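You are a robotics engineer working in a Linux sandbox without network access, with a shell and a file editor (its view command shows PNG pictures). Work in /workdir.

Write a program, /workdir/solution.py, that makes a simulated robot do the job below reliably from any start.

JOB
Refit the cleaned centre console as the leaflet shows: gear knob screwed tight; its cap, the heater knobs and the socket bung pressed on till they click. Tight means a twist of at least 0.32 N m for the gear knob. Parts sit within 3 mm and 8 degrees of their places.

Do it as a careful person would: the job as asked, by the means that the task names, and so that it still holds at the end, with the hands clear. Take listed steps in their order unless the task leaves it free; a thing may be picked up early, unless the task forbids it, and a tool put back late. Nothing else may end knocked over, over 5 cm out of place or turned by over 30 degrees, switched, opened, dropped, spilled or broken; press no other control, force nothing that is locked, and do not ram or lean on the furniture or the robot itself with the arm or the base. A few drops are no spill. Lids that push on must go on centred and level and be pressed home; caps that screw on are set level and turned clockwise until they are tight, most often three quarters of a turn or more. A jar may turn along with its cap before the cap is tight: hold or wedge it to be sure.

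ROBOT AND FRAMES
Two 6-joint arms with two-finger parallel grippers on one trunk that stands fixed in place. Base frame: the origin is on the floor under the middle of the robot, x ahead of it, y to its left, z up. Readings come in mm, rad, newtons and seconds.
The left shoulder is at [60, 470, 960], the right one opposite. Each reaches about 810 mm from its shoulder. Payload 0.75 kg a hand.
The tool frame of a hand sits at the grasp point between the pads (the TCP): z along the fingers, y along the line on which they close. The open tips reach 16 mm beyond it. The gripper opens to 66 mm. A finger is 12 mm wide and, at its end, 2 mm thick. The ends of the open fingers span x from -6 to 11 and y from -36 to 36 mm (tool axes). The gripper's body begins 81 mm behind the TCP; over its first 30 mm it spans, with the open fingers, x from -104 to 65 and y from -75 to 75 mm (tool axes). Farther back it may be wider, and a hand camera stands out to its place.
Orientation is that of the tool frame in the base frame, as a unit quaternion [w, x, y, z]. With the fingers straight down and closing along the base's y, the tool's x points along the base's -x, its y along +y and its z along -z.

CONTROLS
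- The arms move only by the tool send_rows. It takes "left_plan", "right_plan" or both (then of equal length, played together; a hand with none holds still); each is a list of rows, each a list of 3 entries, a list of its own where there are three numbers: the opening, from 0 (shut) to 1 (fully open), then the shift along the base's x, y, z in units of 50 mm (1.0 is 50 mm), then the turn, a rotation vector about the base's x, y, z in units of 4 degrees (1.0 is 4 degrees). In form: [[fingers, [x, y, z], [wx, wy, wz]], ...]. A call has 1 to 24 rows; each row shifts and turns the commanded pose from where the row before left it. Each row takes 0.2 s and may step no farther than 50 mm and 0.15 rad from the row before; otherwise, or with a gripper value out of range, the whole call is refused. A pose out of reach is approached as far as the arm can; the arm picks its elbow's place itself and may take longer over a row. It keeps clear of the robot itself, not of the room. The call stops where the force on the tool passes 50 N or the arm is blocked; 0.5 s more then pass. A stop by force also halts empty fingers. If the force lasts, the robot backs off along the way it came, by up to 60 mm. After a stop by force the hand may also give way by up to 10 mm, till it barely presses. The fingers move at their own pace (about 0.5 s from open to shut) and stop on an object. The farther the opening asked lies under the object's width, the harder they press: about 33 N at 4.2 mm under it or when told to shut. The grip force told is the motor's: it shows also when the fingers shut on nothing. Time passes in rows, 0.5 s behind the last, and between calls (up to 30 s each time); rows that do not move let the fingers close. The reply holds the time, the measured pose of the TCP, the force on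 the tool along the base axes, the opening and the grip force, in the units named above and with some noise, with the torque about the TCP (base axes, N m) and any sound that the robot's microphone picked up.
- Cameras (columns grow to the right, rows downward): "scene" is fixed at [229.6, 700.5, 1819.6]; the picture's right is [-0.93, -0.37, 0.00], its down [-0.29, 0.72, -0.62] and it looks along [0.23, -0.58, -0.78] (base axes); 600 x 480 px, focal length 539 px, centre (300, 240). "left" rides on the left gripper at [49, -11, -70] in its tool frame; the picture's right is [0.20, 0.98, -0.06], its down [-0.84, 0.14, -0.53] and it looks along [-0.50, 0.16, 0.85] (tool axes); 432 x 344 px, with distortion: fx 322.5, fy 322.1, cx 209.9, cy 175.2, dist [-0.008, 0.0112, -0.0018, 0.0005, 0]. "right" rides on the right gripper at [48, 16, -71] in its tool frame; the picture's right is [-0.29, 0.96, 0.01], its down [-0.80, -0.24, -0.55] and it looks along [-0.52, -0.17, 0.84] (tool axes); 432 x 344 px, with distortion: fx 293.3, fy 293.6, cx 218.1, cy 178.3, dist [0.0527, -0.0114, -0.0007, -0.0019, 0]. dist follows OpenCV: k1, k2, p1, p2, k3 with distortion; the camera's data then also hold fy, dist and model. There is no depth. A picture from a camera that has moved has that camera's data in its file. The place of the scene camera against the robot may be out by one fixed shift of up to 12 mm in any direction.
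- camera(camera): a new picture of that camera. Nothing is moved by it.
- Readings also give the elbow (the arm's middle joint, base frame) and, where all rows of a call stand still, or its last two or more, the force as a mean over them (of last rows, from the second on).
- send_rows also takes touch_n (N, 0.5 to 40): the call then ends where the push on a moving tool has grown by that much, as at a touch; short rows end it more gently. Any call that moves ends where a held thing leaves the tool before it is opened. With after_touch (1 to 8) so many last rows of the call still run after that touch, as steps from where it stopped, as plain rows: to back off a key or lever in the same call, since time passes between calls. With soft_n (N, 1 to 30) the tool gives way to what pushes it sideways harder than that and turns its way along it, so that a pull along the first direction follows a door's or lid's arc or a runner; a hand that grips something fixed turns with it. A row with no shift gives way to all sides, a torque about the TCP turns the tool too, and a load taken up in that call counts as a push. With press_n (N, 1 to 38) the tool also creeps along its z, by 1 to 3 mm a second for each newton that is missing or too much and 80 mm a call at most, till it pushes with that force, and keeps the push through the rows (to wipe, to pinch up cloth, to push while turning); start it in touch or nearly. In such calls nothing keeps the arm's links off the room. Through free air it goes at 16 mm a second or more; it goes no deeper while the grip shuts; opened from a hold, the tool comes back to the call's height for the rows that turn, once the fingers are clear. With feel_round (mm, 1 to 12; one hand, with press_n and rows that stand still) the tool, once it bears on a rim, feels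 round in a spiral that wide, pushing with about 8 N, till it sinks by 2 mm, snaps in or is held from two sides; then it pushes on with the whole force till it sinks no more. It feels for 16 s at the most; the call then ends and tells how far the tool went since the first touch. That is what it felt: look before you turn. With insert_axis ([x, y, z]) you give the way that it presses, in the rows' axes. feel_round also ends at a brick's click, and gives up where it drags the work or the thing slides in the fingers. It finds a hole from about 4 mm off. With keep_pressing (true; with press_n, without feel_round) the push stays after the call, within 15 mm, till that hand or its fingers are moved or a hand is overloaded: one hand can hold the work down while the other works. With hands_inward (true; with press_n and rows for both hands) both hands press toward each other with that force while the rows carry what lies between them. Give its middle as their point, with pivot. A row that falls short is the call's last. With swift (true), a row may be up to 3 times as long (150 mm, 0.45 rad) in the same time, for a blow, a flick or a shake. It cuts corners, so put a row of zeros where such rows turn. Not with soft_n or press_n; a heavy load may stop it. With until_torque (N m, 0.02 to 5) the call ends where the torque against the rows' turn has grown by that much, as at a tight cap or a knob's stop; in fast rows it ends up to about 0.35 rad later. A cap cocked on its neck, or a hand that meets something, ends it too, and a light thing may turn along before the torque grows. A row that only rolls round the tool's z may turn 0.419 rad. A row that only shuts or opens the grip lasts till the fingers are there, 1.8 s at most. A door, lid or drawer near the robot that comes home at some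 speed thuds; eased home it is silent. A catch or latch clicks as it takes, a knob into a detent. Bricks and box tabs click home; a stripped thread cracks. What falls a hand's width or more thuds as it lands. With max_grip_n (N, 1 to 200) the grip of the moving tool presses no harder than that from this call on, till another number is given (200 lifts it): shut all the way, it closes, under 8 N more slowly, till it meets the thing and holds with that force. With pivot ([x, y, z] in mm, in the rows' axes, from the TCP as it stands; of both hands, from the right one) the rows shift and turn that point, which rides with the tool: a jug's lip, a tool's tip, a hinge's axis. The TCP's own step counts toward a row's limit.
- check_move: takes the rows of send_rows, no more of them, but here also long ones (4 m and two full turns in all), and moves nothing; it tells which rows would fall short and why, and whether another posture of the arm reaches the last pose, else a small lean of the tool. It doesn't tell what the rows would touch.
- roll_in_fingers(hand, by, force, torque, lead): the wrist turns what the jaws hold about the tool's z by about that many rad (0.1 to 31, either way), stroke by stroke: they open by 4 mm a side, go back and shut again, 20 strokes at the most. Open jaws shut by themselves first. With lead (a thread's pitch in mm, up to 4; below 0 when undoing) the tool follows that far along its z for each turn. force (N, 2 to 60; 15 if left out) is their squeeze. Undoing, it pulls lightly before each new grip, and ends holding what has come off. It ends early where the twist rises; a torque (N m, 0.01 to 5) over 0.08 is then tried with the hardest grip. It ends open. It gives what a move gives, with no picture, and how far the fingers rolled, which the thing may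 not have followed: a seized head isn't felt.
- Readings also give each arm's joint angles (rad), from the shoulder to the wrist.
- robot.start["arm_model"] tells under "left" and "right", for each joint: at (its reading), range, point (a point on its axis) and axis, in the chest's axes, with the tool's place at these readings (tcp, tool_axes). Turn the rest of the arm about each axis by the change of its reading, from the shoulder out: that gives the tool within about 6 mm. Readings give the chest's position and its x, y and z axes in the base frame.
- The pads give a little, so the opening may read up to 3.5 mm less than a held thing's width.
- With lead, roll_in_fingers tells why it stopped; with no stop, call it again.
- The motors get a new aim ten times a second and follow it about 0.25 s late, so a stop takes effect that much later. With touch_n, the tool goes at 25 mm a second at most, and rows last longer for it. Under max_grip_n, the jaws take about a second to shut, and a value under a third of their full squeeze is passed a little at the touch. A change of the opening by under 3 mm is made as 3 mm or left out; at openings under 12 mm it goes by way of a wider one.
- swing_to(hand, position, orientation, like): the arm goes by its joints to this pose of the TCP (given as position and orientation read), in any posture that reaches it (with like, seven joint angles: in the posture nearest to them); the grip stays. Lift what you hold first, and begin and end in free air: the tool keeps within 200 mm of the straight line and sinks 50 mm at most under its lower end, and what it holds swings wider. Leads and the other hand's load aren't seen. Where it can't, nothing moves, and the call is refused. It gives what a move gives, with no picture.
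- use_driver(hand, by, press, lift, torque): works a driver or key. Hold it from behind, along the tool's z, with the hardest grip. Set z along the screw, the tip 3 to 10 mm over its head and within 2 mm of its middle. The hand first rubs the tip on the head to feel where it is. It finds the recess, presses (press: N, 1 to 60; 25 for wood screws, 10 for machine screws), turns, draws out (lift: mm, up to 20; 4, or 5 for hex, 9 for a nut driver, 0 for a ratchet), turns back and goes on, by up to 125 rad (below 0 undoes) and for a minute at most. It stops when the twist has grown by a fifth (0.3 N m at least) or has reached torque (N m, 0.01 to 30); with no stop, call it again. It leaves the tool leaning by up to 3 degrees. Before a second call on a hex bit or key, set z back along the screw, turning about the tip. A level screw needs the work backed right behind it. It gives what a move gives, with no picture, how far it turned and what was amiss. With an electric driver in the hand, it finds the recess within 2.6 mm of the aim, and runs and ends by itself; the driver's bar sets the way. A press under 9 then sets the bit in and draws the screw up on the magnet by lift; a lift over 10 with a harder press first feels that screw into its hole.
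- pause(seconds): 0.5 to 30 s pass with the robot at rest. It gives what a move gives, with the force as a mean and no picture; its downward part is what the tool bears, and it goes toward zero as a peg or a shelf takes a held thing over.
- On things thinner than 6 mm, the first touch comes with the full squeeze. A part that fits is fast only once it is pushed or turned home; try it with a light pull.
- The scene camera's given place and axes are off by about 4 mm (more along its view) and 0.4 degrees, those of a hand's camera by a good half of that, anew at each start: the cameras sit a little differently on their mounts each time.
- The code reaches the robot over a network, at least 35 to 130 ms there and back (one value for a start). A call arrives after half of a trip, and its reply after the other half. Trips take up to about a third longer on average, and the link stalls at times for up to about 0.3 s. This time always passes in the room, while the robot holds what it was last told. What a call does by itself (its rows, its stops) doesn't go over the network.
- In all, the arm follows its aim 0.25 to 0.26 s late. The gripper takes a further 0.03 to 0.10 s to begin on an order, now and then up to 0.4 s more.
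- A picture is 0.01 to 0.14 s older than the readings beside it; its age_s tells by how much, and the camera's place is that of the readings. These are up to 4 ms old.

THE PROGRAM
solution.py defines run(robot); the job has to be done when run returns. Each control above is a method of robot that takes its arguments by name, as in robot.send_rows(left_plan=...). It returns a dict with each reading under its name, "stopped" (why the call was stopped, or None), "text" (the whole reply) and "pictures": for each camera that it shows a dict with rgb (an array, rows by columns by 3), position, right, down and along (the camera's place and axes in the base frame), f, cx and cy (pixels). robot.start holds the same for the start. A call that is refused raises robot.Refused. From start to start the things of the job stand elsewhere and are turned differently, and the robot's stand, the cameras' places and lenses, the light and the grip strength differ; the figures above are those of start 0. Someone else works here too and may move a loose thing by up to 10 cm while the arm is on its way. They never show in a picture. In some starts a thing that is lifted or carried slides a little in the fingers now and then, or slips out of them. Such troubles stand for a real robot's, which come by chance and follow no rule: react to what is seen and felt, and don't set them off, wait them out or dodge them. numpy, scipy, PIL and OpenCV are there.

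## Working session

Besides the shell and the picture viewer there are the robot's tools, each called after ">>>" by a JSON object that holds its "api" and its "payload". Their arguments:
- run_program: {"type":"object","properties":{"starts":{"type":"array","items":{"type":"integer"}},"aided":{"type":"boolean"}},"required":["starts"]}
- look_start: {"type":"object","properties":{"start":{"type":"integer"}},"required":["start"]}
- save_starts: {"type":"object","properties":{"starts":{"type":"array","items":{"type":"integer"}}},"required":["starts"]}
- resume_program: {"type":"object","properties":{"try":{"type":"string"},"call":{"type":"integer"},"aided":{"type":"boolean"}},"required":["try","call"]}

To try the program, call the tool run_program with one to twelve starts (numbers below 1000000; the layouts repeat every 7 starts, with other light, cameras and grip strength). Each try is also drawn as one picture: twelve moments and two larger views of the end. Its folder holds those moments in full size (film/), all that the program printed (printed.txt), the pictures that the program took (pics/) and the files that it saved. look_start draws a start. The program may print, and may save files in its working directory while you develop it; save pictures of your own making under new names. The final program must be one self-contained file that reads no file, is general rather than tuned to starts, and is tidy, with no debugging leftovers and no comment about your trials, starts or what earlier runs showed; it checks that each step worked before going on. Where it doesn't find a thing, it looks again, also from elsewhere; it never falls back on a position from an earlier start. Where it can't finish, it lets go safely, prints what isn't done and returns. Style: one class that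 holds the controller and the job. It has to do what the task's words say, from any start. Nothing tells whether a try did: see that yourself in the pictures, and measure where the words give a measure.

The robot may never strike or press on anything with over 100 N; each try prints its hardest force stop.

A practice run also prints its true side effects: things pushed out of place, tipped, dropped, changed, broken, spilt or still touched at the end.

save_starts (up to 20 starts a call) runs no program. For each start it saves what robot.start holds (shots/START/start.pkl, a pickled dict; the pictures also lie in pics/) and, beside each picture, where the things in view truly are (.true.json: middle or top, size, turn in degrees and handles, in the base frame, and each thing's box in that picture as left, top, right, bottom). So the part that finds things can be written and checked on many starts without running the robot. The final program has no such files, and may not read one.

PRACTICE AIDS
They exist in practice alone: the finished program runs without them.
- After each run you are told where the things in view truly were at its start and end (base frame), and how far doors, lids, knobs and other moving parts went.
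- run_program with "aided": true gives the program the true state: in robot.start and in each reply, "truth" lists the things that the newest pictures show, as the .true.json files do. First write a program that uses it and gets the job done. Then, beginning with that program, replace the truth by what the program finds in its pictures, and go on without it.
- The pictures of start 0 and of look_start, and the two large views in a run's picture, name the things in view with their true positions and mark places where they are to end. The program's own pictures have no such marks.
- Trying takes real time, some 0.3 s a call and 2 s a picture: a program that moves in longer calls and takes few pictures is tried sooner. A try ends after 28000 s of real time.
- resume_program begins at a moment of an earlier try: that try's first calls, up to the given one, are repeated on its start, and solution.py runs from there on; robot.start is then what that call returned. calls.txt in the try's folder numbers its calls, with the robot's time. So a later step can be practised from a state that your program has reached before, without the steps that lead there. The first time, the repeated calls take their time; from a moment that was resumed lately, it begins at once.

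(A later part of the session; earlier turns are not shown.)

```bash
cd /workdir; cat src/k_control* src/l_look*
```

```text
# ---------------------------------------------------------------- the controller and the job

class ConsoleFitter:
    """Drives both arms and refits the console."""

    def __init__(self, robot):
        self.robot = robot
        self.readings = dict(robot.start)
        self.first_estimate = np.array([0.0] * 30 + [0, 0, 0, 0, 1])
        self.estimate, self.doubt = self.first_estimate.copy(), np.diag(FIRST_DOUBT ** 2)
        self.sightings = []
        self.sounds = ""
        self.parts = []
        self.fixtures = []
        self.screens = []
        self.ground = np.empty((0, 3))
        self.arms = {}
        for hand in SHOULDERS:
            mount = inverse(self.read_pose(hand)) @ make_view(robot.start["pictures"][hand]).stated
            command = arm_pose(hand, self.angles(hand) - joint_give(self.angles(hand), ARM_WEIGHTS))
            self.arms[hand] = Record(command=command, heading=np.zeros(6), gap=FULL_GAP,
                                     mount=mount, part=None, hold=None, grip=None, parked=False, greys=[])

    # ------------------------------------------------------------ what is known

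    @property
    def scale(self):
        return self.estimate[34]

    @property
    def table(self):
        return self.estimate[32] - CONSOLE_HEIGHT * self.scale

    @property
    def clicked(self):
        return self.sounds.rfind("snap") > self.sounds.rfind("pop")

    def bench(self, margin=0):
        return block(np.eye(4), (2000, 2000), self.table + margin)

    def on_console(self, x=0.0, y=0.0, z=0.0):
        return console_pose(self.estimate) @ shift(x * self.scale, y * self.scale, z * self.scale)

    def read_pose(self, hand):
        pose = shift(*self.readings[hand + "_position"])
        pose[:3, :3] = Rotation.from_quat(np.roll(self.readings[hand + "_orientation"], -1)).as_matrix()
        return pose

    def angles(self, hand):
        return arm_angles(hand, self.read_pose(hand))

    def gap(self, hand):
        return self.readings[hand + "_finger_gap"]

    def push(self, hand):
        return self.readings[hand + "_force"][2]

    def tool(self, hand, angles=None):
        """The tool's true pose, now or at these read angles."""
        return true_pose(hand, self.angles(hand) if angles is None else angles, self.estimate[ARM_ERRORS[hand]])

    def angles_for(self, hand, pose):
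        """The angles that are read when the tool truly is at this pose."""
        errors = self.estimate[ARM_ERRORS[hand]]
        return arm_angles(hand, shift(*-errors[6:]) @ pose) - errors[:6]

    def mount(self, hand):
        return as_pose(self.estimate[MOUNT_ERRORS[hand]]) @ self.arms[hand].mount

    def reaches(self, hand, pose):
        angles = self.angles_for(hand, pose)
        return bool(np.all((angles > LOWEST_ANGLES) & (angles < HIGHEST_ANGLES)))

    def skin(self, part, pose=None):
        return carry(part.pose if pose is None else pose, part.kind.skin * self.scale)

    def obstacles(self, ignored=()):
        """Blocks for everything that stands on the table."""
        lever = self.on_console(LEVER_X, 0, LEVER_TOP)
        blocks = self.fixtures + [block(self.on_console(), CONSOLE_HALF * self.scale, self.estimate[32], 12),
                                  block(lever, (6, 6), lever[2, 3], 6)]
        for y in (-SPINDLE_Y, SPINDLE_Y):
            spindle = self.on_console(HEATER_X, y, SPINDLE_TOP)
            blocks.append(block(spindle, (4, 4), spindle[2, 3], 4))
        for part in self.parts:
            if part not in (*ignored, *(arm.part for arm in self.arms.values())) and not part.lost:
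                half = part.kind.half * self.scale
                blocks.append(block(part.pose, half, self.skin(part)[:, 2].max(), half[0] * part.kind.round))
        return blocks

    def room(self, pose, balls, blocks):
        """The least distance of balls that ride on the tool from the blocks."""
        return (block_distances(blocks, carry(pose, balls[:, :3])) - balls[:, 3]).min()

    # ------------------------------------------------------------ moving

    def send(self, hand, commands, **options):
        """Takes the commanded pose through these poses; tells whether all rows ran."""
        arm, rows = self.arms[hand], []
        for command in commands:
            rows += rows_between(arm.command, command, arm.gap / FULL_GAP)
            arm.command = command
        arm.parked = False
        for first in range(0, len(rows), 24):
            reply = self.robot.send_rows(**{hand + "_plan": rows[first:first + 24]}, **options)
            self.readings.update(reply)
            self.sounds += reply.get("heard", "")
            if reply["stopped"]:
                arm.command = self.read_pose(hand)
                return False
        return True

    def follow(self, hand, path, learn=0.7, press=0.0, **options):
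        """Goes through joint angles, leading each joint by its sag and its friction; what is missed is made up next time."""
        arm, commands = self.arms[hand], []
        start = last = self.angles(hand)
        for angles in path:
            moves = np.abs(angles - last) > 0.0006
            arm.heading = np.where(moves, np.sign(angles - last), arm.heading)
            last = np.where(moves, angles, last)
            commands.append(arm_pose(hand, angles - joint_give(angles, ARM_WEIGHTS - press * UP) + JOINT_PLAY * arm.heading))
        done = self.send(hand, commands, **options)
        if done:
            reached = self.read_pose(hand)
            meant = arm_pose(hand, self.angles(hand) + learn * (path[-1] - self.angles(hand)) * (last != start))
            missed = as_step(inverse(meant) @ reached)
            arm.command = arm.command @ as_pose(missed / max(1, norm(missed[:3]) / 8, norm(missed[3:]) / 0.04))
        return done

    def glide(self, hand, goal, pace=10.0, **options):
        """Goes straight to a pose, by so many mm a row."""
        start = self.tool(hand)
        step = as_step(inverse(start) @ goal)
        count = int(max(norm(step[:3]), 200 * norm(step[3:])) / pace) + 1
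        return self.follow(hand, [self.angles_for(hand, blend(start, goal, (n + 1) / count)) for n in range(count)], **options)

    def miss(self, hand, goal, way, point=(0, 0, 12)):
        """How far a point that rides on the tool still has to go along a way, and how far it is to the side."""
        offset = carry(self.tool(hand), point) - carry(goal, point)
        return -offset @ way, offset - (offset @ way) * way

    def swung(self, hand, way, aside):
        """The commanded pose moved across a way by the wrist alone, whose joints stick least."""
        x, y, _ = np.linalg.solve(np.column_stack([self.tool(hand)[:3, :2], way]), aside) / HAND
        return self.arms[hand].command @ shift(z=-HAND) @ as_pose([0, 0, 0, -y, x, 0]) @ shift(z=HAND)

    def nudge(self, hand, way, length, aside=(0, 0, 0)):
        return self.send(hand, [shift(*way * length) @ self.swung(hand, way, aside)])

    def stir(self, hand, radius):
        """Takes the fingertips once round a small level circle."""
        self.send(hand, [self.swung(hand, -UP, point) for point in circle(0, 0, 0, radius, 8)[:, :3]] + [self.arms[hand].command])

    def creep(self, hand, goal, way, point=(0, 0, 12), within=0.8):
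        """Goes the last millimetres to a pose in small, corrected steps; tells whether it got there."""
        spare = self.miss(hand, goal, way, point)[0] + 9
        for _ in range(12):
            ahead, aside = self.miss(hand, goal, way, point)
            if spare < 0 or ahead < 1.2 and norm(aside) < within or ahead < -2.5:
                break
            length = np.clip(0.6 * ahead, 1.5, 6) if ahead > 1.2 else 0
            spare -= length
            if not self.nudge(hand, way, length, -0.6 * aside * (norm(aside) > 0.4)):
                return False
        return self.miss(hand, goal, way, point)[0] < 3

    def lean_on(self, hand, rest, force):
        """Presses down with about this force, from a commanded pose at which the tool just touches."""
        return self.send(hand, [arm_pose(hand, arm_angles(hand, rest) + joint_give(self.angles(hand), (0, 0, force)))] * 2)

    def ease(self, hand):
        """Takes the push off, but not so far that the hand would pull."""
        for _ in range(4):
            if self.push(hand) > 7:
                self.lean_on(hand, self.arms[hand].command, 0.9 * (5 - self.push(hand)))

    def unload(self, hand):
        """Takes the push off till the tool begins to rise."""
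        self.ease(hand)
        start = self.tool(hand)[2, 3]
        for _ in range(8):
            if self.tool(hand)[2, 3] > start + 0.4 or not self.nudge(hand, UP, 2):
                break

    def raised(self, hand, pose, height):
        """The pose lifted to a height, and drawn towards the shoulder as far as the arm's reach needs."""
        pose = shift(z=max(height - pose[2, 3], 0)) @ pose
        inward = shift(*3 * unit((SHOULDERS[hand] - pose[:3, 3])[:2]))
        for _ in range(80):
            if self.angles_for(hand, pose)[2] > LOWEST_ANGLES[2] - 0.03:
                break
            pose = inward @ pose
        return pose

    def travel(self, hand, goal):
        """Goes to a pose by the lowest way that keeps well clear of everything."""
        for other, arm in self.arms.items():
            if other != hand and not arm.parked:
                self.park(other)
        return self.hop(hand, goal)

    def hop(self, hand, goal):
        arm, start = self.arms[hand], self.tool(hand)
        balls = gripper_balls(max(arm.gap, self.gap(hand)))
        if arm.part:
            balls = np.vstack([balls, np.pad(self.skin(arm.part, arm.hold), ((0, 0), (0, 1)))])
        blocks = self.obstacles() + [self.bench()]
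        ends = [(pose[:3, 3], self.room(pose, balls, blocks) - 4) for pose in (start, goal)]
        for height in min(start[2, 3], goal[2, 3]) + np.arange(0, 226, 25):
            stops = [self.angles_for(hand, pose) for pose in
                     (start, self.raised(hand, start, height), self.raised(hand, goal, height), goal)]
            path = []
            for first, second in zip(stops, stops[1:]):
                step = as_step(inverse(self.tool(hand, first)) @ self.tool(hand, second))
                count = int(max(norm(step[:3]) / 28, norm(step[3:]) / 0.1) + 1.5)
                path += [first + (second - first) * np.sin(np.pi / 2 * (n + 1) / count) ** 2 for n in range(count)]
            if all(self.room(pose, balls, blocks) > min(25, *(room + 0.15 * norm(pose[:3, 3] - end) for end, room in ends))
                   for pose in (self.tool(hand, angles) for angles in path)):
                break
        return self.follow(hand, path, learn=0.5)

    def park(self, hand):
        """Takes an arm out of the other's way and out of the scene camera's view."""
        point = SHOULDERS[hand] * [1, 1.2, 1] + [250, 0, 70]
        self.hop(hand, leaning_tool(point, 0, 0))
        self.arms[hand].parked = True

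    def set_gap(self, hand, gap, **options):
        arm = self.arms[hand]
        arm.gap = float(np.clip(gap, 0, FULL_GAP))
        self.send(hand, [arm.command] * 3, **options)

    # ------------------------------------------------------------ looking

    def look(self, hand):
        """A picture from a hand's camera, placed in the room, with the fingers masked."""
        view = make_view(self.robot.camera(camera=hand)["pictures"][hand])
        view.hand, view.angles, view.gap = hand, self.angles(hand), self.gap(hand)
        view.pose = self.tool(hand) @ self.mount(hand)
        if not self.arms[hand].part and sum(s.hand == hand and s.angles is None for s in self.sightings) < 6:
            self.sight_fingers(view)
        for hull in finger_hulls(view.gap):
            blot(view, view.free, carry(inverse(self.mount(hand)), hull), 4)
        return view

    def hidden(self, view, parts):
        """The view's mask less these parts."""
        free = view.free.copy()
        for part in parts:
            if not part.lost:
                blot(view, free, carry(inverse(view.pose), self.skin(part)), 4)
        return free

    def learn(self, view, sighting):
        """Takes a sighting into the estimate; while there are few, all are gone through anew."""
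        self.sightings.append(sighting)
        if sum(s.hand == view.hand for s in self.sightings) > 12:
            self.estimate, self.doubt = updated(self.estimate, self.doubt, sighting, self.estimate)
        else:
            for _ in range(2):
                about, self.estimate, self.doubt = self.estimate, self.first_estimate, np.diag(FIRST_DOUBT ** 2)
                for earlier in self.sightings:
                    self.estimate, self.doubt = updated(self.estimate, self.doubt, earlier, about)
        view.pose = self.tool(view.hand, view.angles) @ self.mount(view.hand)
        for part in self.parts:
            if part.fitted:
                part.pose = self.on_console(*part.seat)

    def sight_fingers(self, view):
        """Measures where the camera sits from the outline of the fingers."""
        edges, expected = finger_outline(view.gap), inverse(self.mount(view.hand))
        fit = best_fit(view, lambda eye: edges, [expected], spread(3, 3, 3, 0.3, 0.3, 0.3), 24)
        if fit.support > 0.6:
            noise = np.linalg.inv(fit.info + np.linalg.inv(spread(9, 9, 9, 1, 1, 1))) + spread(0.15, 0.15, 0.3, 0.1, 0.1, 0.1)
            self.learn(view, Record(hand=view.hand, angles=None, mount=self.arms[view.hand].mount, pose=fit.pose,
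                                    noise=noise, slide=0))

    def console_edges(self, view):
        """The edges of the console and of the parts fitted so far that should show in a view."""
        expected = inverse(view.pose) @ self.on_console()
        eye = inverse(expected)[:3, 3]
        edges = scaled(console_outline, self.scale)(eye)
        pixels = project(view, carry(expected, edges[:, :3]))
        rows = [edges[usable(view, pixels, self.hidden(view, self.parts)) | ~usable(view, pixels)]]
        for part in self.parts:
            if part.fitted:
                foot = np.array(part.seat) * self.scale
                rows.append(part_outline(part.kind, self.scale, True)(eye - foot) * ([1] * 7 + [0.3]) + np.pad(foot, (0, 5)))
        return np.vstack(rows)

    def sight_console(self, view):
        """Measures the console in a hand's picture, which calibrates that arm; tells whether it was seen."""
        expected = inverse(view.pose) @ self.on_console()
        sighting = Record(hand=view.hand, angles=view.angles, mount=self.arms[view.hand].mount, pose=expected,
                          scale=self.scale, slide=0.05)
        from_tool = adjoint(inverse(self.mount(view.hand) @ expected))
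        flex = from_tool @ spread(0.3, 0.3, 0.3, 0.12, 0.12, 0.12) @ from_tool.T
        jacobian = linearised(sighting, self.estimate)[1]
        doubt = jacobian @ self.doubt @ jacobian.T + flex
        outline, free = rigid(self.console_edges(view)), self.hidden(view, [part for part in self.parts if not part.fitted])
        loose = 9 * doubt + spread(3, 3, 3, 1, 1, 1)
        slides = [expected @ shift(x, y) for x, y in itertools.product((0, -3, 3), repeat=2)]
        fit = max((fit_edges(view, outline, pose, loose, expected=expected, free=free) for pose in slides), key=lambda f: f.count)
        pushed = spread(9, 9, 0, 0, 0, 3)
        for share in (1.5, 0.6, 0.2):
            if fit.support < 0.7:
                poses = [expected] + scatter(expected if share > 1 else fit.pose, share * (doubt + pushed), 100)
                fit = max(fit, best_fit(view, outline, poses, loose + pushed, 70, 8, free), key=lambda f: f.count)
        if fit.support < 0.55 or fit.count < 50:
            return False
        sighting.pose, sighting.noise = fit.pose, np.linalg.inv(fit.info + np.linalg.inv(100 * loose)) + flex
        miss = as_step(inverse(expected) @ fit.pose)
        if miss @ np.linalg.solve(doubt + sighting.noise, miss) > 25:
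            sighting.slide = 5.0
        self.learn(view, sighting)
        top = project(view, carry(fit.pose, RIM_EDGES[:, :3] * [0.98, 0.93, 0] * self.scale))
        self.arms[view.hand].greys += sample(view.soft, top[usable(view, top, free)][::4]).tolist()
        return True

    def grey(self, hand):
        """The console's colour as a hand's camera shows it."""
        return np.median(self.arms[hand].greys, axis=0)

    def colour(self, view, kind, pose):
        """The colour of a part's top (pose: in the camera's frame), with the console's grey as one."""
        pixels = project(view, carry(pose, kind.face * self.scale))
        shown = usable(view, pixels)
        return np.median(sample(view.rgb, pixels[shown | ~shown.any()]), axis=0) / self.grey(view.hand)

    def looks_like(self, part, colour):
        """Whether a colour suits a part."""
        if part.kind is not SWITCH:
            return {DARK: colour.mean() < 0.95, LIGHT: colour.mean() > 0.8}.get(part.kind.shade, True)
        if part.colour is None:
            return colour.max() > 0.7
        known = np.array([other.colour for other in self.parts if other.kind is SWITCH and other.colour is not None])
        return colour.max() > 0.7 and abs(tint(colour) - tint(part.colour)) < abs(tint(colour) - tint(known)).min() + 0.2

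    def overlap(self, thing, other):
        return norm(thing.pose[:2, 3] - other.pose[:2, 3]) < 0.8 * self.scale * (thing.kind.half.min() + other.kind.half.min())

    def clashes(self, part, pose):
        """Whether another loose part is known to stand there."""
        return any(self.overlap(Record(kind=part.kind, pose=pose), other)
                   for other in self.parts if other is not part and not other.lost and not other.fitted)

    def measure(self, view, part, doubt, radius):
        """Fits a part near where it is thought to be; tells whether it is there."""
        outline, doubt = part_outline(part.kind, self.scale), doubt_of(part.kind, doubt)
        fit = max((best_fit(view, outline, [inverse(view.pose) @ part.pose @ turn], doubt, radius, 3) for turn in part.kind.lookalikes),
                  key=lambda fit: fit.support)
        if fit.support < 0.5 or fit.seen < 0.35 or self.clashes(part, view.pose @ fit.pose):
            return False
        if not self.looks_like(part, self.colour(view, part.kind, fit.pose)):
            return False
        part.pose = view.pose @ fit.pose
        return True

    def holds(self, hand):
        return abs(self.gap(hand) - self.arms[hand].grip.held) < 8

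    def check_hold(self, hand):
        """Measures how the part sits in the fingers; gives the picture, or nothing if the part is gone."""
        arm, view = self.arms[hand], self.look(hand)
        kind, expected = arm.part.kind, inverse(self.mount(hand)) @ arm.hold
        outline, turn = part_outline(kind, self.scale), adjoint(inverse(arm.hold) @ inverse(arm.grip.pose) @ arm.grip.contact)
        fit = fit_edges(view, outline, expected, doubt_of(kind, turn @ spread(0.5, 0.4, 0.6, 0.5, 0.8, 0.6) @ turn.T))
        slid = best_fit(view, outline, [expected], doubt_of(kind, turn @ spread(3, 0.6, 5, 1, 8, 2) @ turn.T), 30)
        if slid.support > fit.support + 0.1:
            fit = slid
        if fit.support < 0.35 or not self.holds(hand):
            return None
        arm.hold = self.mount(hand) @ fit.pose
        arm.part.pose = self.tool(hand) @ arm.hold
        return view
```

```bash
cd /workdir; cat src/m_plan* src/n_survey*
```

```text
    # ------------------------------------------------------------ choosing grips

    def grip(self, kind, heading, lean):
        """A way to hold a part: where the fingers bear on it and the tool's pose, in the part's frame, and their gaps."""
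        width = kind.widths[round(heading / (90 * DEG) + 1) % len(kind.widths)] * self.scale
        held, loose, firm = (width - 16, width - 30, width + 4) if kind.hollow else (width - 1, min(width + 13, FULL_GAP), 0)
        rise = kind.bite if kind.hollow else 5 * np.sin(lean) + kind.bite * np.cos(lean)
        contact = turn_z(heading) @ shift(z=kind.tips * self.scale + rise)
        return Record(contact=contact, pose=contact @ leaning_tool((0, 0, 0), 0, lean) @ shift(-3, 0, kind.bite - 16),
                      held=held, loose=loose, firm=firm, heading=heading, lean=lean)

    def strain(self, hand, poses, balls, blocks):
        """How awkward some poses of the tool are; infinite if one is out of reach or in something's way."""
        angles = []
        for pose in poses:
            angles.append(self.angles_for(hand, pose))
            if np.any(angles[-1] < LOWEST_ANGLES) or np.any(angles[-1] > HIGHEST_ANGLES):
                return np.inf
        room = min(self.room(pose, balls, blocks) for pose in poses)
        if room < 0:
            return np.inf
        _, _, elbow, twist, pitch, roll = min(angles, key=lambda a: a[2])
        return (6 * np.exp(-room / 3) + 2 * np.exp((LOWEST_ANGLES[2] - elbow) / 0.12) + 3 * np.exp(-pitch / 0.25)
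                + 0.2 * twist ** 2 + 0.1 * roll ** 2)

    def plan(self, part, start, end, entry=0.0, limit=np.inf):
        """The easiest way, cheaper than a limit, for one hand to bring a part from one pose to another; a round part may be turned."""
        kind, blocks = part.kind, self.obstacles([part]) + [self.bench()]
        count = 24 if len(kind.widths) == 1 else 4
        barred = np.where(kind.round | np.eye(count, dtype=bool), 0, np.inf)
        best = Record(cost=limit, hand=None)
        for lean, hand in itertools.product(np.arange(0, 49, 4) * DEG, self.arms):
            if 4 * lean ** 2 > best.cost:
                break
            if max(norm((pose[:3, 3] - SHOULDERS[hand])[:2]) for pose in (start, end)) > UPPER_ARM + FOREARM + 220 * np.sin(lean) + 20:
                continue
            grips = [self.grip(kind, 2 * np.pi * n / count, lean) for n in range(count)]
            taking, leaving = np.zeros((2, count))
            for n, grip in enumerate(grips):
                balls, first, last = gripper_balls(grip.loose), start @ grip.pose, end @ grip.pose
                taking[n] = self.strain(hand, [shift(z=4) @ first, first @ shift(z=-20), first @ shift(z=-45)], balls, blocks)
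                leaving[n] = self.strain(hand, [shift(z=4) @ last, shift(z=entry + 12) @ last, last @ shift(z=-30)], balls, blocks)
            costs = 4 * lean ** 2 + taking[:, None] + leaving + barred
            take, leave = np.unravel_index(costs.argmin(), costs.shape)
            if costs.min() < best.cost:
                best = Record(cost=costs.min(), hand=hand, grip=grips[take], entry=entry,
                              end=end @ turn_z(grips[leave].heading - grips[take].heading))
        return best

    def resting_spots(self, part):
        """Free spots of the bench, well apart, that are nearest to both hands."""
        spots = grid((450, 0, self.table), (250, 300), 10)
        spots = spots[block_distances(self.obstacles([part]), spots + UP) > norm(part.kind.half) * self.scale + 20]
        spots = spots[depth_inside(self.ground, spots) > norm(part.kind.half) * self.scale + 10]
        chosen = []
        for spot in sorted(spots, key=lambda spot: max(norm(spot - shoulder) for shoulder in SHOULDERS.values())):
            if all(norm(spot - other) > 35 for other in chosen):
                chosen.append(spot)
        return chosen[:6]

    def route(self, part):
        """A part's next move: to its seat, or to a spot where it can be taken anew, mostly by the other hand."""
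        seat = self.on_console(*part.seat[:2], THREAD_START if part.kind.fit == "screw" else part.seat[2])
        entry = part.kind.entry * self.scale
        best = self.plan(part, part.pose, seat, entry)
        limit = best.cost - 2.5
        turns = [0] if part.kind.round else range(-60, 61, 20)
        for spot, turn in itertools.product(self.resting_spots(part) if limit > 1 else [], turns):
            rest = shift(*spot) @ turn_z(yaw_of(seat) + turn * DEG)
            second = self.plan(part, rest, seat, entry, limit)
            first = self.plan(part, part.pose, rest, 0, limit - second.cost) if second.hand else second
            if first.hand:
                best, limit = first, first.cost + second.cost
        if not best.hand:
            raise RuntimeError(f"no hand can take the {part.name} where it lies")
        return best

    # ------------------------------------------------------------ finding things

    def viewpoint(self, hand, point, distance, turn=0, lean=-15):
        """A pose from which a hand's camera looks at a point, as steeply as the arm's reach allows."""
        balls, blocks, eye = gripper_balls(FULL_GAP), self.obstacles() + [self.bench(40)], self.mount(hand)[:3, 3]
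        for extra, lean in itertools.product((0, 60, 150, 300), range(lean, 46, 3)):
            pose = leaning_tool((0, 0, 0), bearing(hand, point) + turn * DEG, lean * DEG)
            pose[:3, 3] = point - carry(pose, eye + unit([20, 0, 0] - eye) * (distance + extra))
            if self.reaches(hand, pose) and self.room(pose, balls, blocks) > 20:
                return pose
        return None

    def look_at(self, hand, point, distance, **how):
        pose = self.viewpoint(hand, point, distance, **how)
        if pose is not None:
            self.travel(hand, pose)
        return self.look(hand)

    def overviews(self, first):
        """The given view and then, one by one, views of the bench's middle from both hands."""
        yield first
        for y, (hand, shoulder) in itertools.product((0.4, 0.1), SHOULDERS.items()):
            self.travel(hand, leaning_tool((340, y * shoulder[1], 1070), -np.sign(shoulder[1]) * 1.7 * y, 5 * DEG))
            yield self.look(hand)

    def find_console(self, first):
        """Sets the first estimate of the console's place and of the scale."""
        places = grid(BENCH_MIDDLE + CONSOLE_HEIGHT * UP, (180, 300), 7)
        for view in self.overviews(first):
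            for yaw in (-90, 90):
                fits = []
                for size in (0.94, 1.0, 1.06):
                    outline, rests = scaled(console_outline, size), [turn_z((yaw + turn) * DEG) for turn in range(-44, 45, 4)]
                    fits += [(fit_edges(view, outline, inverse(view.pose) @ pose, spread(40, 40, 40, 1, 1, 3), (8, 5, 3, 2)), size)
                             for pose in best_places([view], outline, rests, places, 3, 2)]
                fit, size = max(fits, key=lambda item: item[0].count * item[0].support)
                if fit.support > 0.62 and fit.seen > 0.4:
                    pose, gain = settled(view, view.pose @ fit.pose @ shift(z=-CONSOLE_HEIGHT * size), BENCH_MIDDLE[2])
                    self.first_estimate[30:] = *pose[:3, 3] + CONSOLE_HEIGHT * size * gain * UP, yaw_of(pose), size * gain
                    self.estimate = self.first_estimate.copy()
                    return
        raise RuntimeError("the console was not found")

    def calibrate(self, hand):
        """Looks at the console from several postures, which tells how the arm's readings are off."""
        end = min((-1, 1), key=lambda side: norm(self.on_console(100 * side)[:3, 3] - SHOULDERS[hand]))
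        count = 0
        for x, distance, turn, lean, gap in ((130, 230, 0, 0, 66), (150, 150, 50, 0, 44), (150, 150, -50, 0, 66),
                                             (90, 230, 0, 25, 34), (110, 200, 25, 10, 66), (110, 200, -25, 10, 66)):
            self.arms[hand].gap = gap
            point = self.on_console(end * x)[:3, 3]
            count += self.sight_console(self.look_at(hand, point, distance if count else 280, turn=turn, lean=lean))
            if count == 4:
                break
        self.arms[hand].gap = FULL_GAP
        if count < 3:
            raise RuntimeError(f"the {hand} hand's camera could not measure the console")

    def place_scene_camera(self, view):
        """Corrects the scene camera's pose so that it sees the console where the hands measured it."""
        fit = best_fit(view, scaled(console_outline, self.scale), [inverse(view.pose) @ self.on_console()],
                       spread(30, 30, 20, 0.5, 0.5, 0.7), 40)
        if fit.support > 0.6:
            view.pose = self.on_console() @ inverse(fit.pose)

    def find_leaflet(self, first):
        """The leaflet's pose and scale; from then on the hands keep clear of it."""
        places = grid(self.on_console(0, 0, -CONSOLE_HEIGHT)[:3, 3] + [250, 0, 0], (230, 330), 7)
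        rests = [turn_z(yaw * DEG) @ LEAFLET_SLOPE for yaw in range(-134, -45, 4)]
        for view in self.overviews(first):
            fit = max((fit_edges(view, rigid(LEAFLET_EDGES), inverse(view.pose) @ pose, spread(30, 30, 30, 1.5, 3, 2), (8, 6, 4, 2))
                       for pose in best_places([view], rigid(LEAFLET_EDGES), rests, places, 3, 4)), key=lambda f: f.count)
            if fit.support > 0.6 and fit.seen > 0.4:
                pose, size = settled(view, view.pose @ fit.pose, self.table)
                for up in range(0, int(LEAFLET_HEIGHT * size), 25):
                    foot = shift(*carry(pose, (0, up, 0))) @ turn_z(yaw_of(pose))
                    self.fixtures.append(block(foot @ shift(y=30), (LEAFLET_HALF * size + 3, 30), foot[2, 3] + 20))
                self.screens.append(carry(pose, LEAFLET_EDGES[:, :3] * size))
                return pose, size
        raise RuntimeError("the leaflet was not found")

    def nearer_hands(self, point):
        return sorted(self.arms, key=lambda hand: norm(point - SHOULDERS[hand]))

    def read_leaflet(self, leaflet, size):
        """The colours that the leaflet's view from above shows in the switch holes."""
        middle = shift(*PLAN_MIDDLE * size)
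        point, doubt = (leaflet @ middle)[:3, 3], adjoint(middle) @ spread(15, 15, 15, 2, 2, 2) @ adjoint(middle).T
        faces = size * np.array([oblong(x, y, 0, 2.9, 3.5, 0, 1)[:, :3] for x, y in PLAN_SWITCHES])
        for hand, (distance, turn) in itertools.product(self.nearer_hands(point), ((170, 0), (220, -15), (280, 15))):
            view = self.look_at(hand, point, distance, turn=turn, lean=21)
            poses = [inverse(view.pose) @ leaflet @ shift(z=depth) for depth in (0, -10, 10, -20, 20)]
            fit = best_fit(view, scaled(rigid(PLAN_EDGES), size), poses, doubt, 60, 4)
            pixels = project(view, carry(fit.pose, faces))
            if fit.support > 0.65 and usable(view, pixels).all():
                return np.median(sample(view.rgb, pixels), axis=1)
        raise RuntimeError("the leaflet could not be read")

    def bench_places(self, pitch):
        """Points of the bench round the console where nothing is known to stand."""
        places = carry(self.on_console(z=-CONSOLE_HEIGHT), grid((0, 40, 0), (560, 300), pitch))
        reach = np.min([norm((places - shoulder)[:, :2], axis=1) for shoulder in SHOULDERS.values()], axis=0)
        return places[(reach < 790) & (places[:, 0] > 220) & (block_distances(self.obstacles(), places + UP) > 8 + pitch / 2)]

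    def scan(self, hand, point, distance=300, **how):
        """A look at the bench round a point, without the console and the leaflet; notes where it shows bare bench."""
        view = self.look_at(hand, point, distance, **how)
        view.range = 560
        body = RIM_EDGES[:, :3] * self.scale
        for screen in self.screens + [carry(self.on_console(), np.vstack([body, body - CONSOLE_HEIGHT * self.scale * UP]))]:
            blot(view, view.free, carry(inverse(view.pose), screen), 2)
        red, green, blue = np.moveaxis(view.soft / self.grey(hand), 2, 0)
        places, bare = self.bench_places(10), (green > 0.5) & (green > 0.88 * np.maximum(red, blue))
        self.ground = np.vstack([self.ground, places[margins(view, places, [bare])[0] > 10]])
        return view

    def rate(self, views, kind, pose):
        """A thing of some kind near a pose: where exactly it stands, its colour and how well it fits the views."""
        outline, doubt = part_outline(kind, self.scale), doubt_of(kind, spread(4, 4, 1.5, 0.3, 0.3, 8))
        thing, fits = Record(kind=kind, pose=pose, colour=np.zeros(3), score=0), []
        for view in views:
            poses = [inverse(view.pose) @ pose @ turn_z(turn * DEG) for turn in ([0] if kind.round else (0, -5, 5))]
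            if usable(view, project(view, poses[0][:3, 3])) and norm(poses[0][:3, 3]) < view.range:
                fits.append((view, best_fit(view, outline, poses, doubt, 6, 1, reaches=(4, 2))))
        weights = np.array([fit.seen * (fit.seen > 0.5) * (300 / norm(fit.pose[:3, 3])) ** 2 for _, fit in fits])
        supports = weights * [fit.support for _, fit in fits]
        if supports.any():
            view, fit = fits[supports.argmax()]
            thing.pose, thing.score = upright(view.pose @ fit.pose), supports.sum() / (weights.sum() + 0.08)
            thing.colour = np.average([self.colour(view, kind, fit.pose) for view, fit in fits], axis=0, weights=supports)
        return thing

    def candidates(self, views, kind, places, count):
        """The likeliest things of one kind among some places."""
        rests = [turn_z(yaw_of(self.on_console()) + turn * DEG) for turn in ([0] if kind.round else np.arange(-82.5, 90, 15))]
        poses = best_places(views, part_outline(kind, self.scale), rests, places, 2, count)
        return [self.rate(views, kind, pose @ turn) for pose in poses for turn in kind.lookalikes]

    def share(self, parts, things):
        """Pairs of a part and a thing that may be it, each at a spot of its own, such that they match best in all."""
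        things, spots = sorted(things, key=lambda thing: -thing.score), {}
        for thing in things:
            spots.setdefault(next(n for n, other in enumerate(things) if self.overlap(thing, other)), []).append(thing)
        choices = [[next((thing for thing in spot if thing.kind is part.kind and self.looks_like(part, thing.colour)
                          and not self.clashes(part, thing.pose)), Record(score=0)) for spot in spots.values()] for part in parts]
        gains = np.array([[max(thing.score - POSSIBLE, 0) for thing in row] for row in choices])
        return [(parts[row], choices[row][column]) for row, column in zip(*linear_sum_assignment(-gains)) if gains[row, column]]

    def identify(self, views):
        """Finds lost parts in some views, with a closer look at those in doubt."""
        bench, lost, things = self.bench_places(3.5), [part for part in self.parts if part.lost], []
        bench = bench[depth_inside(self.ground, bench) > -5]
        for kind in KINDS:
            count = sum(part.kind is kind for part in lost)
            places = bench[busy(views, bench + kind.height * UP, kind.half.max() + 6)] if count else []
            if len(places):
                things += self.candidates(views, kind, places, 2 * count + 5)
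        checked = []
        while doubtful := [thing for _, thing in self.share(lost, things) if thing.score < SURE and id(thing) not in checked]:
            point = doubtful[0].pose[:3, 3]
            views = views + [self.scan(self.nearer_hands(point)[0], point, 200)]
            for thing in [thing for thing in things if self.overlap(thing, doubtful[0])]:
                vars(thing).update(vars(self.rate(views, thing.kind, thing.pose)))
                checked.append(id(thing))
        for part, thing in self.share(lost, [thing for thing in things if thing.score > LIKELY]):
            part.pose, part.lost = thing.pose, False
            part.colour = thing.colour if part.colour is None else part.colour

    def search_bench(self):
        """Looks over the whole bench round the console, then again from other sides, till no part is missing."""
        for turn in (0, 30, -30):
            views = []
            for hand in self.arms:
                unseen = np.array([place for place in self.bench_places(35) if self.nearer_hands(place)[0] == hand])
                while len(unseen):
                    distances = norm(unseen[:, None] - unseen, axis=2)
                    best = np.maximum(120 - distances, 0).sum(1).argmax()
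                    views.append(self.scan(hand, unseen[best], turn=turn))
                    unseen = unseen[(margins(views[-1], unseen + 15 * UP, [True])[0] < 15) & (distances[best] > 60)]
            self.identify(views)
            if not any(part.lost for part in self.parts):
                return

    def search(self, part):
        """Looks for a part that is not where it was: near by at first, then everywhere."""
        point, views = np.array([*part.pose[:2, 3], self.table]), []
        hand = self.nearer_hands(point)[0]
        for offsets in ([(0, 0)], [(0, 70), (70, 0), (0, -70), (-70, 0)]):
            views += [self.scan(hand, point + (x, y, 0)) for x, y in offsets]
            self.identify(views)
            if not part.lost:
                return
        self.search_bench()
        if part.lost:
            raise RuntimeError(f"the {part.name} was not found")

    def survey(self):
        """Calibrates the arms, finds all parts and reads where the switches go."""
        for hand in self.arms:
            self.park(hand)
        overview = make_view(self.robot.camera(camera="scene")["pictures"]["scene"])
        self.find_console(overview)
        for hand in self.arms:
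            self.calibrate(hand)
        self.place_scene_camera(overview)
        wanted = self.read_leaflet(*self.find_leaflet(overview))
        self.parts = [Record(step=step, name=kind.name, kind=kind, seat=seat, pose=self.on_console(), colour=None, lost=True,
                             fitted=False) for step, parts in enumerate(STEPS) for kind, *seat in parts]
        self.search_bench()
        switches = self.parts[:len(wanted)]
        if any(switch.lost for switch in switches):
            raise RuntimeError("not all switches were found")
        for name, hole, index in zip(COLOUR_NAMES, colour_order(wanted), colour_order([switch.colour for switch in switches])):
            self.parts[hole] = switches[index]
            switches[index].name, switches[index].seat[:2] = name + " switch", SWITCH_HOLES[hole]
```

```bash
cd /workdir; cat src/o_work*; cat dev/dbg.py dev/build.py
```

```text
    # ------------------------------------------------------------ handling parts

    def standoff(self, hand, pose):
        """A pose behind a grip, with room for the open fingers, from which the camera sees the part well."""
        back, balls, blocks = pose @ shift(12, 0, -48), gripper_balls(FULL_GAP), self.obstacles()
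        poses = [self.raised(hand, back, back[2, 3] + lift) for lift in (0, 10, 20, 40, 70)]
        return next((pose for pose in poses if self.room(pose, balls, blocks) > 12), poses[-1])

    def take(self, hand, part, grip):
        """Goes in from the standoff and grips a part; tells whether it got there."""
        self.arms[hand].gap, goal = grip.loose, part.pose @ grip.pose
        if self.glide(hand, goal @ shift(z=-20 - part.kind.bite)) and self.creep(hand, goal, goal[:3, 2]):
            self.close_on(hand, part, grip)
            return True
        self.let_go(hand)
        return False

    def pick(self, part, move):
        """Takes a part and lifts it; tells whether it is in the hand."""
        hand, planned = move.hand, part.pose
        self.arms[hand].gap = FULL_GAP
        if not self.travel(hand, self.standoff(hand, part.pose @ move.grip.pose)):
            return False
        part.lost = not self.measure(self.look(hand), part, spread(8, 8, 1, 0.4, 0.4, 6), 40)
        moved = norm(as_step(inverse(planned) @ part.pose) * [1, 1, 1, 60, 60, 60]) > 12
        if part.lost or moved or not self.take(hand, part, move.grip):
            return False
        start = self.tool(hand)
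        if self.glide(hand, self.raised(hand, start, start[2, 3] + 20)) and self.check_hold(hand):
            return True
        self.glide(hand, start)
        self.let_go(hand)
        return False

    def close_on(self, hand, part, grip):
        """Shuts the fingers, which centre the part and set it square between them."""
        arm = self.arms[hand]
        self.set_gap(hand, grip.firm)
        contact = inverse(grip.pose) @ grip.contact
        off = as_step(inverse(self.tool(hand) @ contact) @ part.pose @ grip.contact) * [1, 0, 1, 0, 1, len(part.kind.widths) == 1]
        arm.part, arm.grip, arm.hold = part, grip, contact @ as_pose(off) @ inverse(grip.contact)

    def let_go(self, hand):
        """Stops pushing, frees the part and draws the fingers back."""
        arm = self.arms[hand]
        self.ease(hand)
        pose = self.tool(hand)
        if arm.part:
            arm.part.pose = pose @ arm.hold
            self.set_gap(hand, arm.grip.loose if arm.part.kind.hollow else max(arm.grip.loose, self.gap(hand) + 10))
            arm.part = None
        self.glide(hand, pose @ shift(z=-40))
        arm.gap = FULL_GAP
        self.glide(hand, self.standoff(hand, pose), pace=5)

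    def sink(self, hand, goal, point, entry):
        """Lowers the tool, slowly at the entry and at the end, till it is there or held up; gives the height that is left."""
        left, aside = self.miss(hand, goal, -UP, point)
        stalled = 0
        while left > -1 and stalled < 6 and self.push(hand) < 11:
            length = 8 if 10 < left < entry - 6 else 3.5
            if not self.nudge(hand, -UP, length, -0.5 * aside * (norm(aside) > (0.5 if left > entry - 2 else 1.5))):
                break
            before, (left, aside) = left, self.miss(hand, goal, -UP, point)
            stalled = stalled + length if before - left < 0.25 * length else 0
        return left

    def insert(self, hand, goal, entry):
        """Brings the held part down into its seat, stirring it where it catches; gives the height that is left."""
        foot = self.arms[hand].hold[:3, 3]
        self.creep(hand, shift(z=entry + 2.5) @ goal, -UP, foot)
        left = self.sink(hand, goal, foot, entry)
        for radius in (1.5, 2.5, 3.5, 4.5):
            if left < 2.2 or not entry:
                break
            self.stir(hand, radius)
            before, left = left, self.miss(hand, goal, -UP, foot)[0]
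            if before - left > 1.5:
                left = self.sink(hand, goal, foot, left + 4)
        return left

    def press_home(self, hand, depth):
        """Presses down harder and harder, following the part, till it clicks or has gone this far."""
        rest, start = self.arms[hand].command, self.tool(hand)[2, 3]
        force = sunk = 0
        while sunk < depth and not self.clicked:
            if max(force, self.push(hand)) > HARDEST_PRESS:
                self.stir(hand, 2.5)
                return
            if not self.lean_on(hand, shift(z=-sunk) @ rest, force):
                return
            before, sunk = sunk, start - self.tool(hand)[2, 3]
            force += 4 * (sunk - before < 2)

    def press_again(self, hand, part, grip, proud):
        """Presses on the middle of a part with the shut fingers; an open one is gripped for it instead."""
        if part.kind.open:
            if not self.take(hand, part, grip):
                return
        else:
            top, corner = carry(part.pose, part.kind.height * self.scale * UP), np.array([8 if grip.lean else 3, 0, 16])
            goal = leaning_tool(top, bearing(hand, top), grip.lean) @ shift(*-corner)
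            self.set_gap(hand, 0)
            self.travel(hand, self.raised(hand, goal, goal[2, 3] + 15))
            self.creep(hand, shift(z=3) @ goal, -UP, corner)
            self.sink(hand, shift(z=-proud - 3) @ goal, corner, 0)
        self.press_home(hand, proud + 5)
        self.let_go(hand)

    def inspect(self, hand, part):
        """Looks where a part that was let go has come to rest; gives its height over its seat, if it is square to that."""
        view = self.look(hand)
        self.sight_console(view)
        seat = self.on_console(*part.seat)
        seat = seat @ turn_z(yaw_of(inverse(seat) @ part.pose) * part.kind.round)
        outline = part_outline(part.kind, self.scale, True)
        home = fit_edges(view, outline, inverse(view.pose) @ seat, doubt_of(part.kind, spread(0.6, 0.6, 1.2, 0.7, 0.7, 1.5)))
        poses = [inverse(view.pose) @ part.pose @ as_pose([0, 0, 0, x, y, 0]) for x in (0, -0.2, 0.2) for y in (0, -0.2, 0.2)]
        other = best_fit(view, outline, poses, doubt_of(part.kind, spread(3, 3, 5, 8, 8, 6)), 40, 4)
        fit = other if other.support > home.support + 0.1 else home
        part.pose, part.lost = view.pose @ fit.pose, fit.support < 0.5
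        off = as_step(inverse(seat) @ part.pose)
        return off[2] if not part.lost and norm(off[:2]) < 5 and norm(off[3:]) < 7 * DEG else np.inf

    def see_home(self, hand, part, grip):
        """Checks a part that was let go on its seat, and presses it down if it stands proud; tells whether it is home."""
        for presses in range(3):
            proud = self.inspect(hand, part)
            if self.clicked and proud < 5 or part.kind.fit != "click" and proud < 2:
                return True
            if proud > part.kind.entry + 3 * (not part.kind.open) or presses == 2:
                return False
            self.press_again(hand, part, grip, proud)

    def put(self, part, move):
        """Takes the held part to the end of its move and leaves it there; tells whether it is fitted."""
        hand, arm = move.hand, self.arms[move.hand]
        relative = inverse(self.on_console()) @ move.end

        def above(height):
            return shift(z=height) @ self.on_console() @ relative @ inverse(arm.hold)

        self.sounds = ""
        self.travel(hand, self.raised(hand, above(move.entry + 25), 0))
        for _ in range(3):
            view = self.holds(hand) and self.glide(hand, above(move.entry + 12)) and self.check_hold(hand)
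            if not view:
                self.let_go(hand)
                part.lost = True
                return False
            self.sight_console(view)
            left = self.insert(hand, above(0), move.entry)
            if left < max(2.2, move.entry - 2) or not move.entry:
                break
        if not move.entry:
            self.unload(hand)
            self.let_go(hand)
            part.pose = move.end
            return False
        if part.kind.fit == "screw":
            return self.screw(hand, part)
        if left < move.entry - 2 and (part.kind.fit == "click" or left > 1.5):
            self.press_home(hand, left + (6 if part.kind.fit == "click" else 3))
        self.let_go(hand)
        return self.see_home(hand, part, move.grip)

    # ------------------------------------------------------------ screwing

    def orbit(self, hand, pose, axis, direction):
        """Poses of the tool round an upright axis, 5 degrees apart, for as far as the arm goes with ease."""
        balls, blocks, poses = gripper_balls(FULL_GAP), self.fixtures, [pose]
        step = shift(*axis) @ turn_z(direction * 5 * DEG) @ shift(*-axis)
        while len(poses) < 25 and self.strain(hand, [step @ poses[-1]], balls, blocks) < 2.2:
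            poses.append(step @ poses[-1])
        return poses

    def stroke(self, hand, knob, torque):
        """Turns the held knob clockwise as far as the arm goes, in small steps once it resists; gives the last torque."""
        arm = self.arms[hand]
        waist = arm.grip.contact[:3, 3]
        axis = carry(self.tool(hand) @ arm.hold, waist)
        level = upright(self.tool(hand) @ arm.hold @ shift(*waist)) @ shift(*-waist)
        path = [self.angles_for(hand, pose) for pose in self.orbit(hand, level @ inverse(arm.hold), axis, -1)[1:]]
        while path and torque < TIGHT:
            count = 1 if torque > SNUG else 3
            if not self.follow(hand, path[:count], learn=0, press=7):
                break
            path, torque = path[count:], self.readings[hand + "_ft_torque"][2]
        knob.pose = shift(*carry(self.tool(hand) @ arm.hold, waist) - waist)
        return torque

    def regrip(self, hand, knob, middle):
        """Opens, swings back round the knob from a middle grip and takes it again; tells whether it is held."""
        self.glide(hand, self.tool(hand), learn=0)
        self.set_gap(hand, FULL_GAP)
        axis, pose = knob.pose[:3, 3], knob.pose @ middle.pose
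        path = self.orbit(hand, pose, axis, -1)[12::-1] + self.orbit(hand, pose, axis, 1)[1:13]
        first = np.argmin([norm(as_step(inverse(self.tool(hand)) @ pose)[3:]) for pose in path])
        self.follow(hand, [self.angles_for(hand, pose) for pose in path[first:][-24:]], learn=0.4)
        self.measure(self.look(hand), knob, spread(2.5, 2.5, 2, 0.4, 0.4, 0), 14)
        knob.pose = shift(*knob.pose[:3, 3])
        grip = self.grip(knob.kind, middle.heading + yaw_of(path[-1] @ inverse(pose)), middle.lean)
        self.creep(hand, knob.pose @ grip.pose, -UP, (3, 0, 3), within=1.2)
        self.close_on(hand, knob, grip)
        return self.holds(hand)

    def screw(self, hand, knob):
        """Turns the held gear knob, stroke by stroke; tells whether it ended tight and down on the collar."""
        axis = self.on_console(LEVER_X)[:3, 3]
        grips = [self.grip(knob.kind, bearing(hand, axis), lean * DEG) for lean in range(0, 45, 4)]
        middle = max(grips, key=lambda grip: min(len(self.orbit(hand, shift(*knob.pose[:3, 3]) @ grip.pose, axis, 1)), 13))
        torque = 0
        for _ in range(90):
            torque = self.stroke(hand, knob, torque)
            if torque >= TIGHT or not self.regrip(hand, knob, middle):
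                break
        self.let_go(hand)
        return self.inspect(hand, knob) < 3 and torque >= TIGHT

    # ------------------------------------------------------------ the job

    def fit_part(self, part):
        """Brings a part to its seat, with a few more tries where something goes wrong."""
        for _ in range(7):
            if part.lost:
                self.search(part)
            move = self.route(part)
            if self.pick(part, move) and self.put(part, move):
                part.fitted = True
                return
        raise RuntimeError(f"the {part.name} would not go home")

    def refit(self):
        """Does the leaflet's steps in their order, as far as they can be done."""
        try:
            self.survey()
            for part in self.parts:
                self.fit_part(part)
        except (RuntimeError, self.robot.Refused) as reason:
            left = [part.name for part in self.parts if not part.fitted] or ["all parts"]
            print(f"Stopped because {reason}. Not fitted: {', '.join(left)}.")
        for hand in self.arms:
            self.park(hand)


def run(robot):
    ConsoleFitter(robot).refit()
import pickle, time, traceback, sys
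np.set_printoptions(precision=1, suppress=True, linewidth=200)
TRACE = []
def say(*a): TRACE.append(' '.join(str(x) for x in a))
class Tap:
    """records all calls for replay"""
    def __init__(s, robot): s.r = robot; s.start = robot.start; s.Refused = robot.Refused; s.log = [('start', {}, robot.start)]
    def __getattr__(s, name):
        def call(**kw):
            assert len(s.log) < 2400
            rep = getattr(s.r, name)(**kw); s.log.append((name, kw, rep))
            if name != 'camera' and (rep['stopped'] or rep.get('heard')): say('      !', len(s.log) - 1, str(rep['stopped']).replace('stopped in row', '').replace('the force on the tool passed its limit at', 'F')[:60], rep.get('heard'))
            return rep
        return call
def overlay(view, fits, name, scale=1.5):
    im = np.ascontiguousarray(cv2.resize((255 * (view.rgb / 255) ** .7).astype('u1'), None, fx=scale, fy=scale, interpolation=cv2.INTER_CUBIC))
    for f in fits:
        if not f.count: continue
        for u, c in zip(project(view, carry(f.pose, f.edges[:, :3])), f.on_edge):
            cv2.circle(im, tuple(np.int32(((u + .5) * scale - .5) * 16).tolist()), 16, (0, 255, 0) if c > .5 else (255, 0, 0), -1, 16, 4)
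    cv2.imwrite(name + '.jpg', im[::-1, ::-1, ::-1])
def st6(T): return as_step(T) / [1, 1, 1, DEG, DEG, DEG]
STATES = {}; FITS = []
def keep(J): STATES[len(J.robot.log) - 1] = pickle.dumps({k: v for k, v in vars(J).items() if k not in ('robot', 'readings')} | {'readings': {k: v for k, v in J.readings.items() if k != 'pictures'}})
def restore(J, folder, n):
    vars(J).update(pickle.loads(pickle.load(open(f'/workdir/runs/{folder}/states.pkl', 'rb'))[n]))
    for p in J.parts: p.kind = [k for k in KINDS if k.name == p.kind.name][0]
_fe = fit_edges
def fit_edges(view, *a, **k):
    f = _fe(view, *a, **k); FITS.append((view, f)); del FITS[:-12]; return f
def hook(name):
    def deco(fn):
        orig = getattr(ConsoleFitter, name); setattr(ConsoleFitter, name, lambda J, *a, **k: fn(J, lambda: orig(J, *a, **k), *a, **k))
    return deco
N = lambda J: len(J.robot.log) - 1
def truth_of(J, part, pose):
    T = [t for n, k, r in J.robot.log[-1:] for t in r.get('truth', []) if t['name'] == {'gaiter': 'gear gaiter', 'collar': 'gaiter collar'}.get(part.name, part.name)]
    C = [t for n, k, r in J.robot.log for t in r.get('truth', []) if t['name'] == 'centre console']
    if not T or not C: return ''
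    t = min(T, key=lambda t: norm(t['centre'] - pose[:3, 3])); c = C[-1]
    W = J.on_console() @ inverse(shift(*c['centre'][:2], c['foot_top_z'][0] + 45 * c['size'][0] / 400) @ turn_z(c['yaw'] * DEG))
    return 'TRUE-est %s tilt %s' % (carry(W, t['centre']) - carry(pose, UP * part.kind.height * J.scale / 2), t['tilt'])
def shown(J, tag):
    if not FITS: return ''
    v, f = max(FITS, key=lambda vf: vf[1].support); overlay(v, [f], 'o%04d%s' % (N(J), tag)); return ' '.join('%.2f' % f.support for v, f in FITS[-5:]) + ' seen %.2f' % f.seen
@hook('survey')
def _(J, go):
    t = time.time(); go(); say('survey', N(J), J.estimate[30:33], 'k %.3f' % J.scale, '%.0fs' % (time.time() - t))
    for p in J.parts: say('  ', p.name, p.lost, p.pose[:3, 3], '%.0f' % (yaw_of(p.pose) / DEG), None if p.colour is None else (p.colour * 100).astype(int))
@hook('candidates')
def _(J, go, views, kind, places, count):
    r = list(go()); say('    cand', len(views), kind.name, len(places), ' '.join('%.2f' % t.score for t in sorted(r, key=lambda t: -t.score)[:count // 2 - 1])); return r
@hook('fit_part')
def _(J, go, part): keep(J); say('PART', part.name, N(J), 'clock', J.readings['clock']); return go()
@hook('screw')
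def _(J, go, *a): keep(J); say('  screw', N(J)); return go()
@hook('search')
def _(J, go, part):
    keep(J); say('  SEARCH', N(J), part.pose[:3, 3]); go(); say('  found', N(J), part.pose[:3, 3], 'tilt %.0f' % (lean_of(part.pose) / DEG))
@hook('route')
def _(J, go, part):
    t = time.time(); m = go(); say('  route', N(J), m.hand, 'lean %.0f cost %.1f' % (m.grip.lean / DEG, m.cost), 'entry %.1f' % m.entry, m.end[:3, 3], '%.1fs' % (time.time() - t)); return m
@hook('measure')
def _(J, go, view, part, *a, **k):
    keep(J); FITS.clear(); b = part.pose; r = go(); say('    measure', N(J), r, st6(inverse(b) @ part.pose), shown(J, 'm'), truth_of(J, part, part.pose)); return r
@hook('check_hold')
def _(J, go, h):
    keep(J); FITS.clear(); arm = J.arms[h]; b = arm.hold; r = go(); c = arm.grip.contact
    say('    hold', N(J), bool(r), st6(inverse(b @ c) @ arm.hold @ c), shown(J, 'h'), 'gap %.1f/%.1f' % (J.gap(h), arm.grip.held), truth_of(J, arm.part, J.tool(h) @ arm.hold)); return r
@hook('sight_console')
def _(J, go, view):
    FITS.clear(); b = inverse(J.on_console()) @ J.tool(view.hand); r = go(); f = max((f for v, f in FITS), key=lambda f: f.count)
    say('    console', N(J), r, (inverse(J.on_console()) @ J.tool(view.hand) - b)[:3, 3], 'sup %.2f n %d' % (f.support, f.count), 'SLID' * bool(r and J.sightings[-1].slide > 1)); FITS.clear(); return r
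@hook('inspect')
def _(J, go, h, part):
    keep(J); r = go(); say('    inspect', N(J), '%.1f' % r, (inverse(J.on_console(*part.seat)) @ part.pose)[:3, 3], 'lean %.0f' % (lean_of(part.pose) / DEG), shown(J, 'i'), truth_of(J, part, part.pose)); return r
@hook('creep')
def _(J, go, h, goal, way, point=(0, 0, 12), **k):
    n = N(J); r = go(); a, s = J.miss(h, goal, way, point); say('    creep', N(J), r, N(J) - n, '%.1f' % a, s); return r
@hook('sink')
def _(J, go, h, goal, point, *a, **k):
    n = N(J); r = go(); a, s = J.miss(h, goal, -UP, point); say('    sink', N(J), N(J) - n, 'left %.1f' % a, s[:2], np.round(J.readings[h + '_force'])); return r
@hook('insert')
def _(J, go, *a): r = go(); say('    insert', N(J), 'left %.1f' % r); return r
@hook('press_home')
def _(J, go, h, *a): z = J.tool(h)[2, 3]; r = go(); say('    press', N(J), 'dz %.1f' % (J.tool(h)[2, 3] - z), np.round(J.readings[h + '_force'])); return r
@hook('stroke')
def _(J, go, h, knob, *a):
    keep(J); b = J.tool(h); n = N(J); r = go()
    say('    turn', N(J), '%.0f' % (yaw_of(J.tool(h) @ inverse(b)) / DEG), (inverse(J.on_console(LEVER_X)) @ knob.pose)[:3, 3] / J.scale, np.round(J.readings[h + '_force']), [int(100 * e[2][h + '_ft_torque'][2]) for e in J.robot.log[n + 1:]], J.gap(h)); return r
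def main(J, robot): J.refit()
def run(robot):
    robot = Tap(robot); fresh = 'left' in robot.start['pictures'] and 'right' in robot.start['pictures']
    J = ConsoleFitter(robot) if fresh else object.__new__(ConsoleFitter); J.robot = robot; t = time.time()
    try: main(J, robot)
    except Exception: traceback.print_exc(file=sys.stdout)
    print('real %.0fs' % (time.time() - t))
    pickle.dump(robot.log, open('log.pkl', 'wb')); pickle.dump(STATES, open('states.pkl', 'wb')); open('trace.txt', 'w').write('\n'.join(TRACE) + '\n')
import sys,glob
src=''.join(open(f).read() for f in sorted(glob.glob('/workdir/src/[a-z]_*.py')))
for extra in sys.argv[1:]: src+='\n\n'+open(extra).read()
compile(src,'solution.py','exec')
open('/workdir/solution.py','w').write(src)
```

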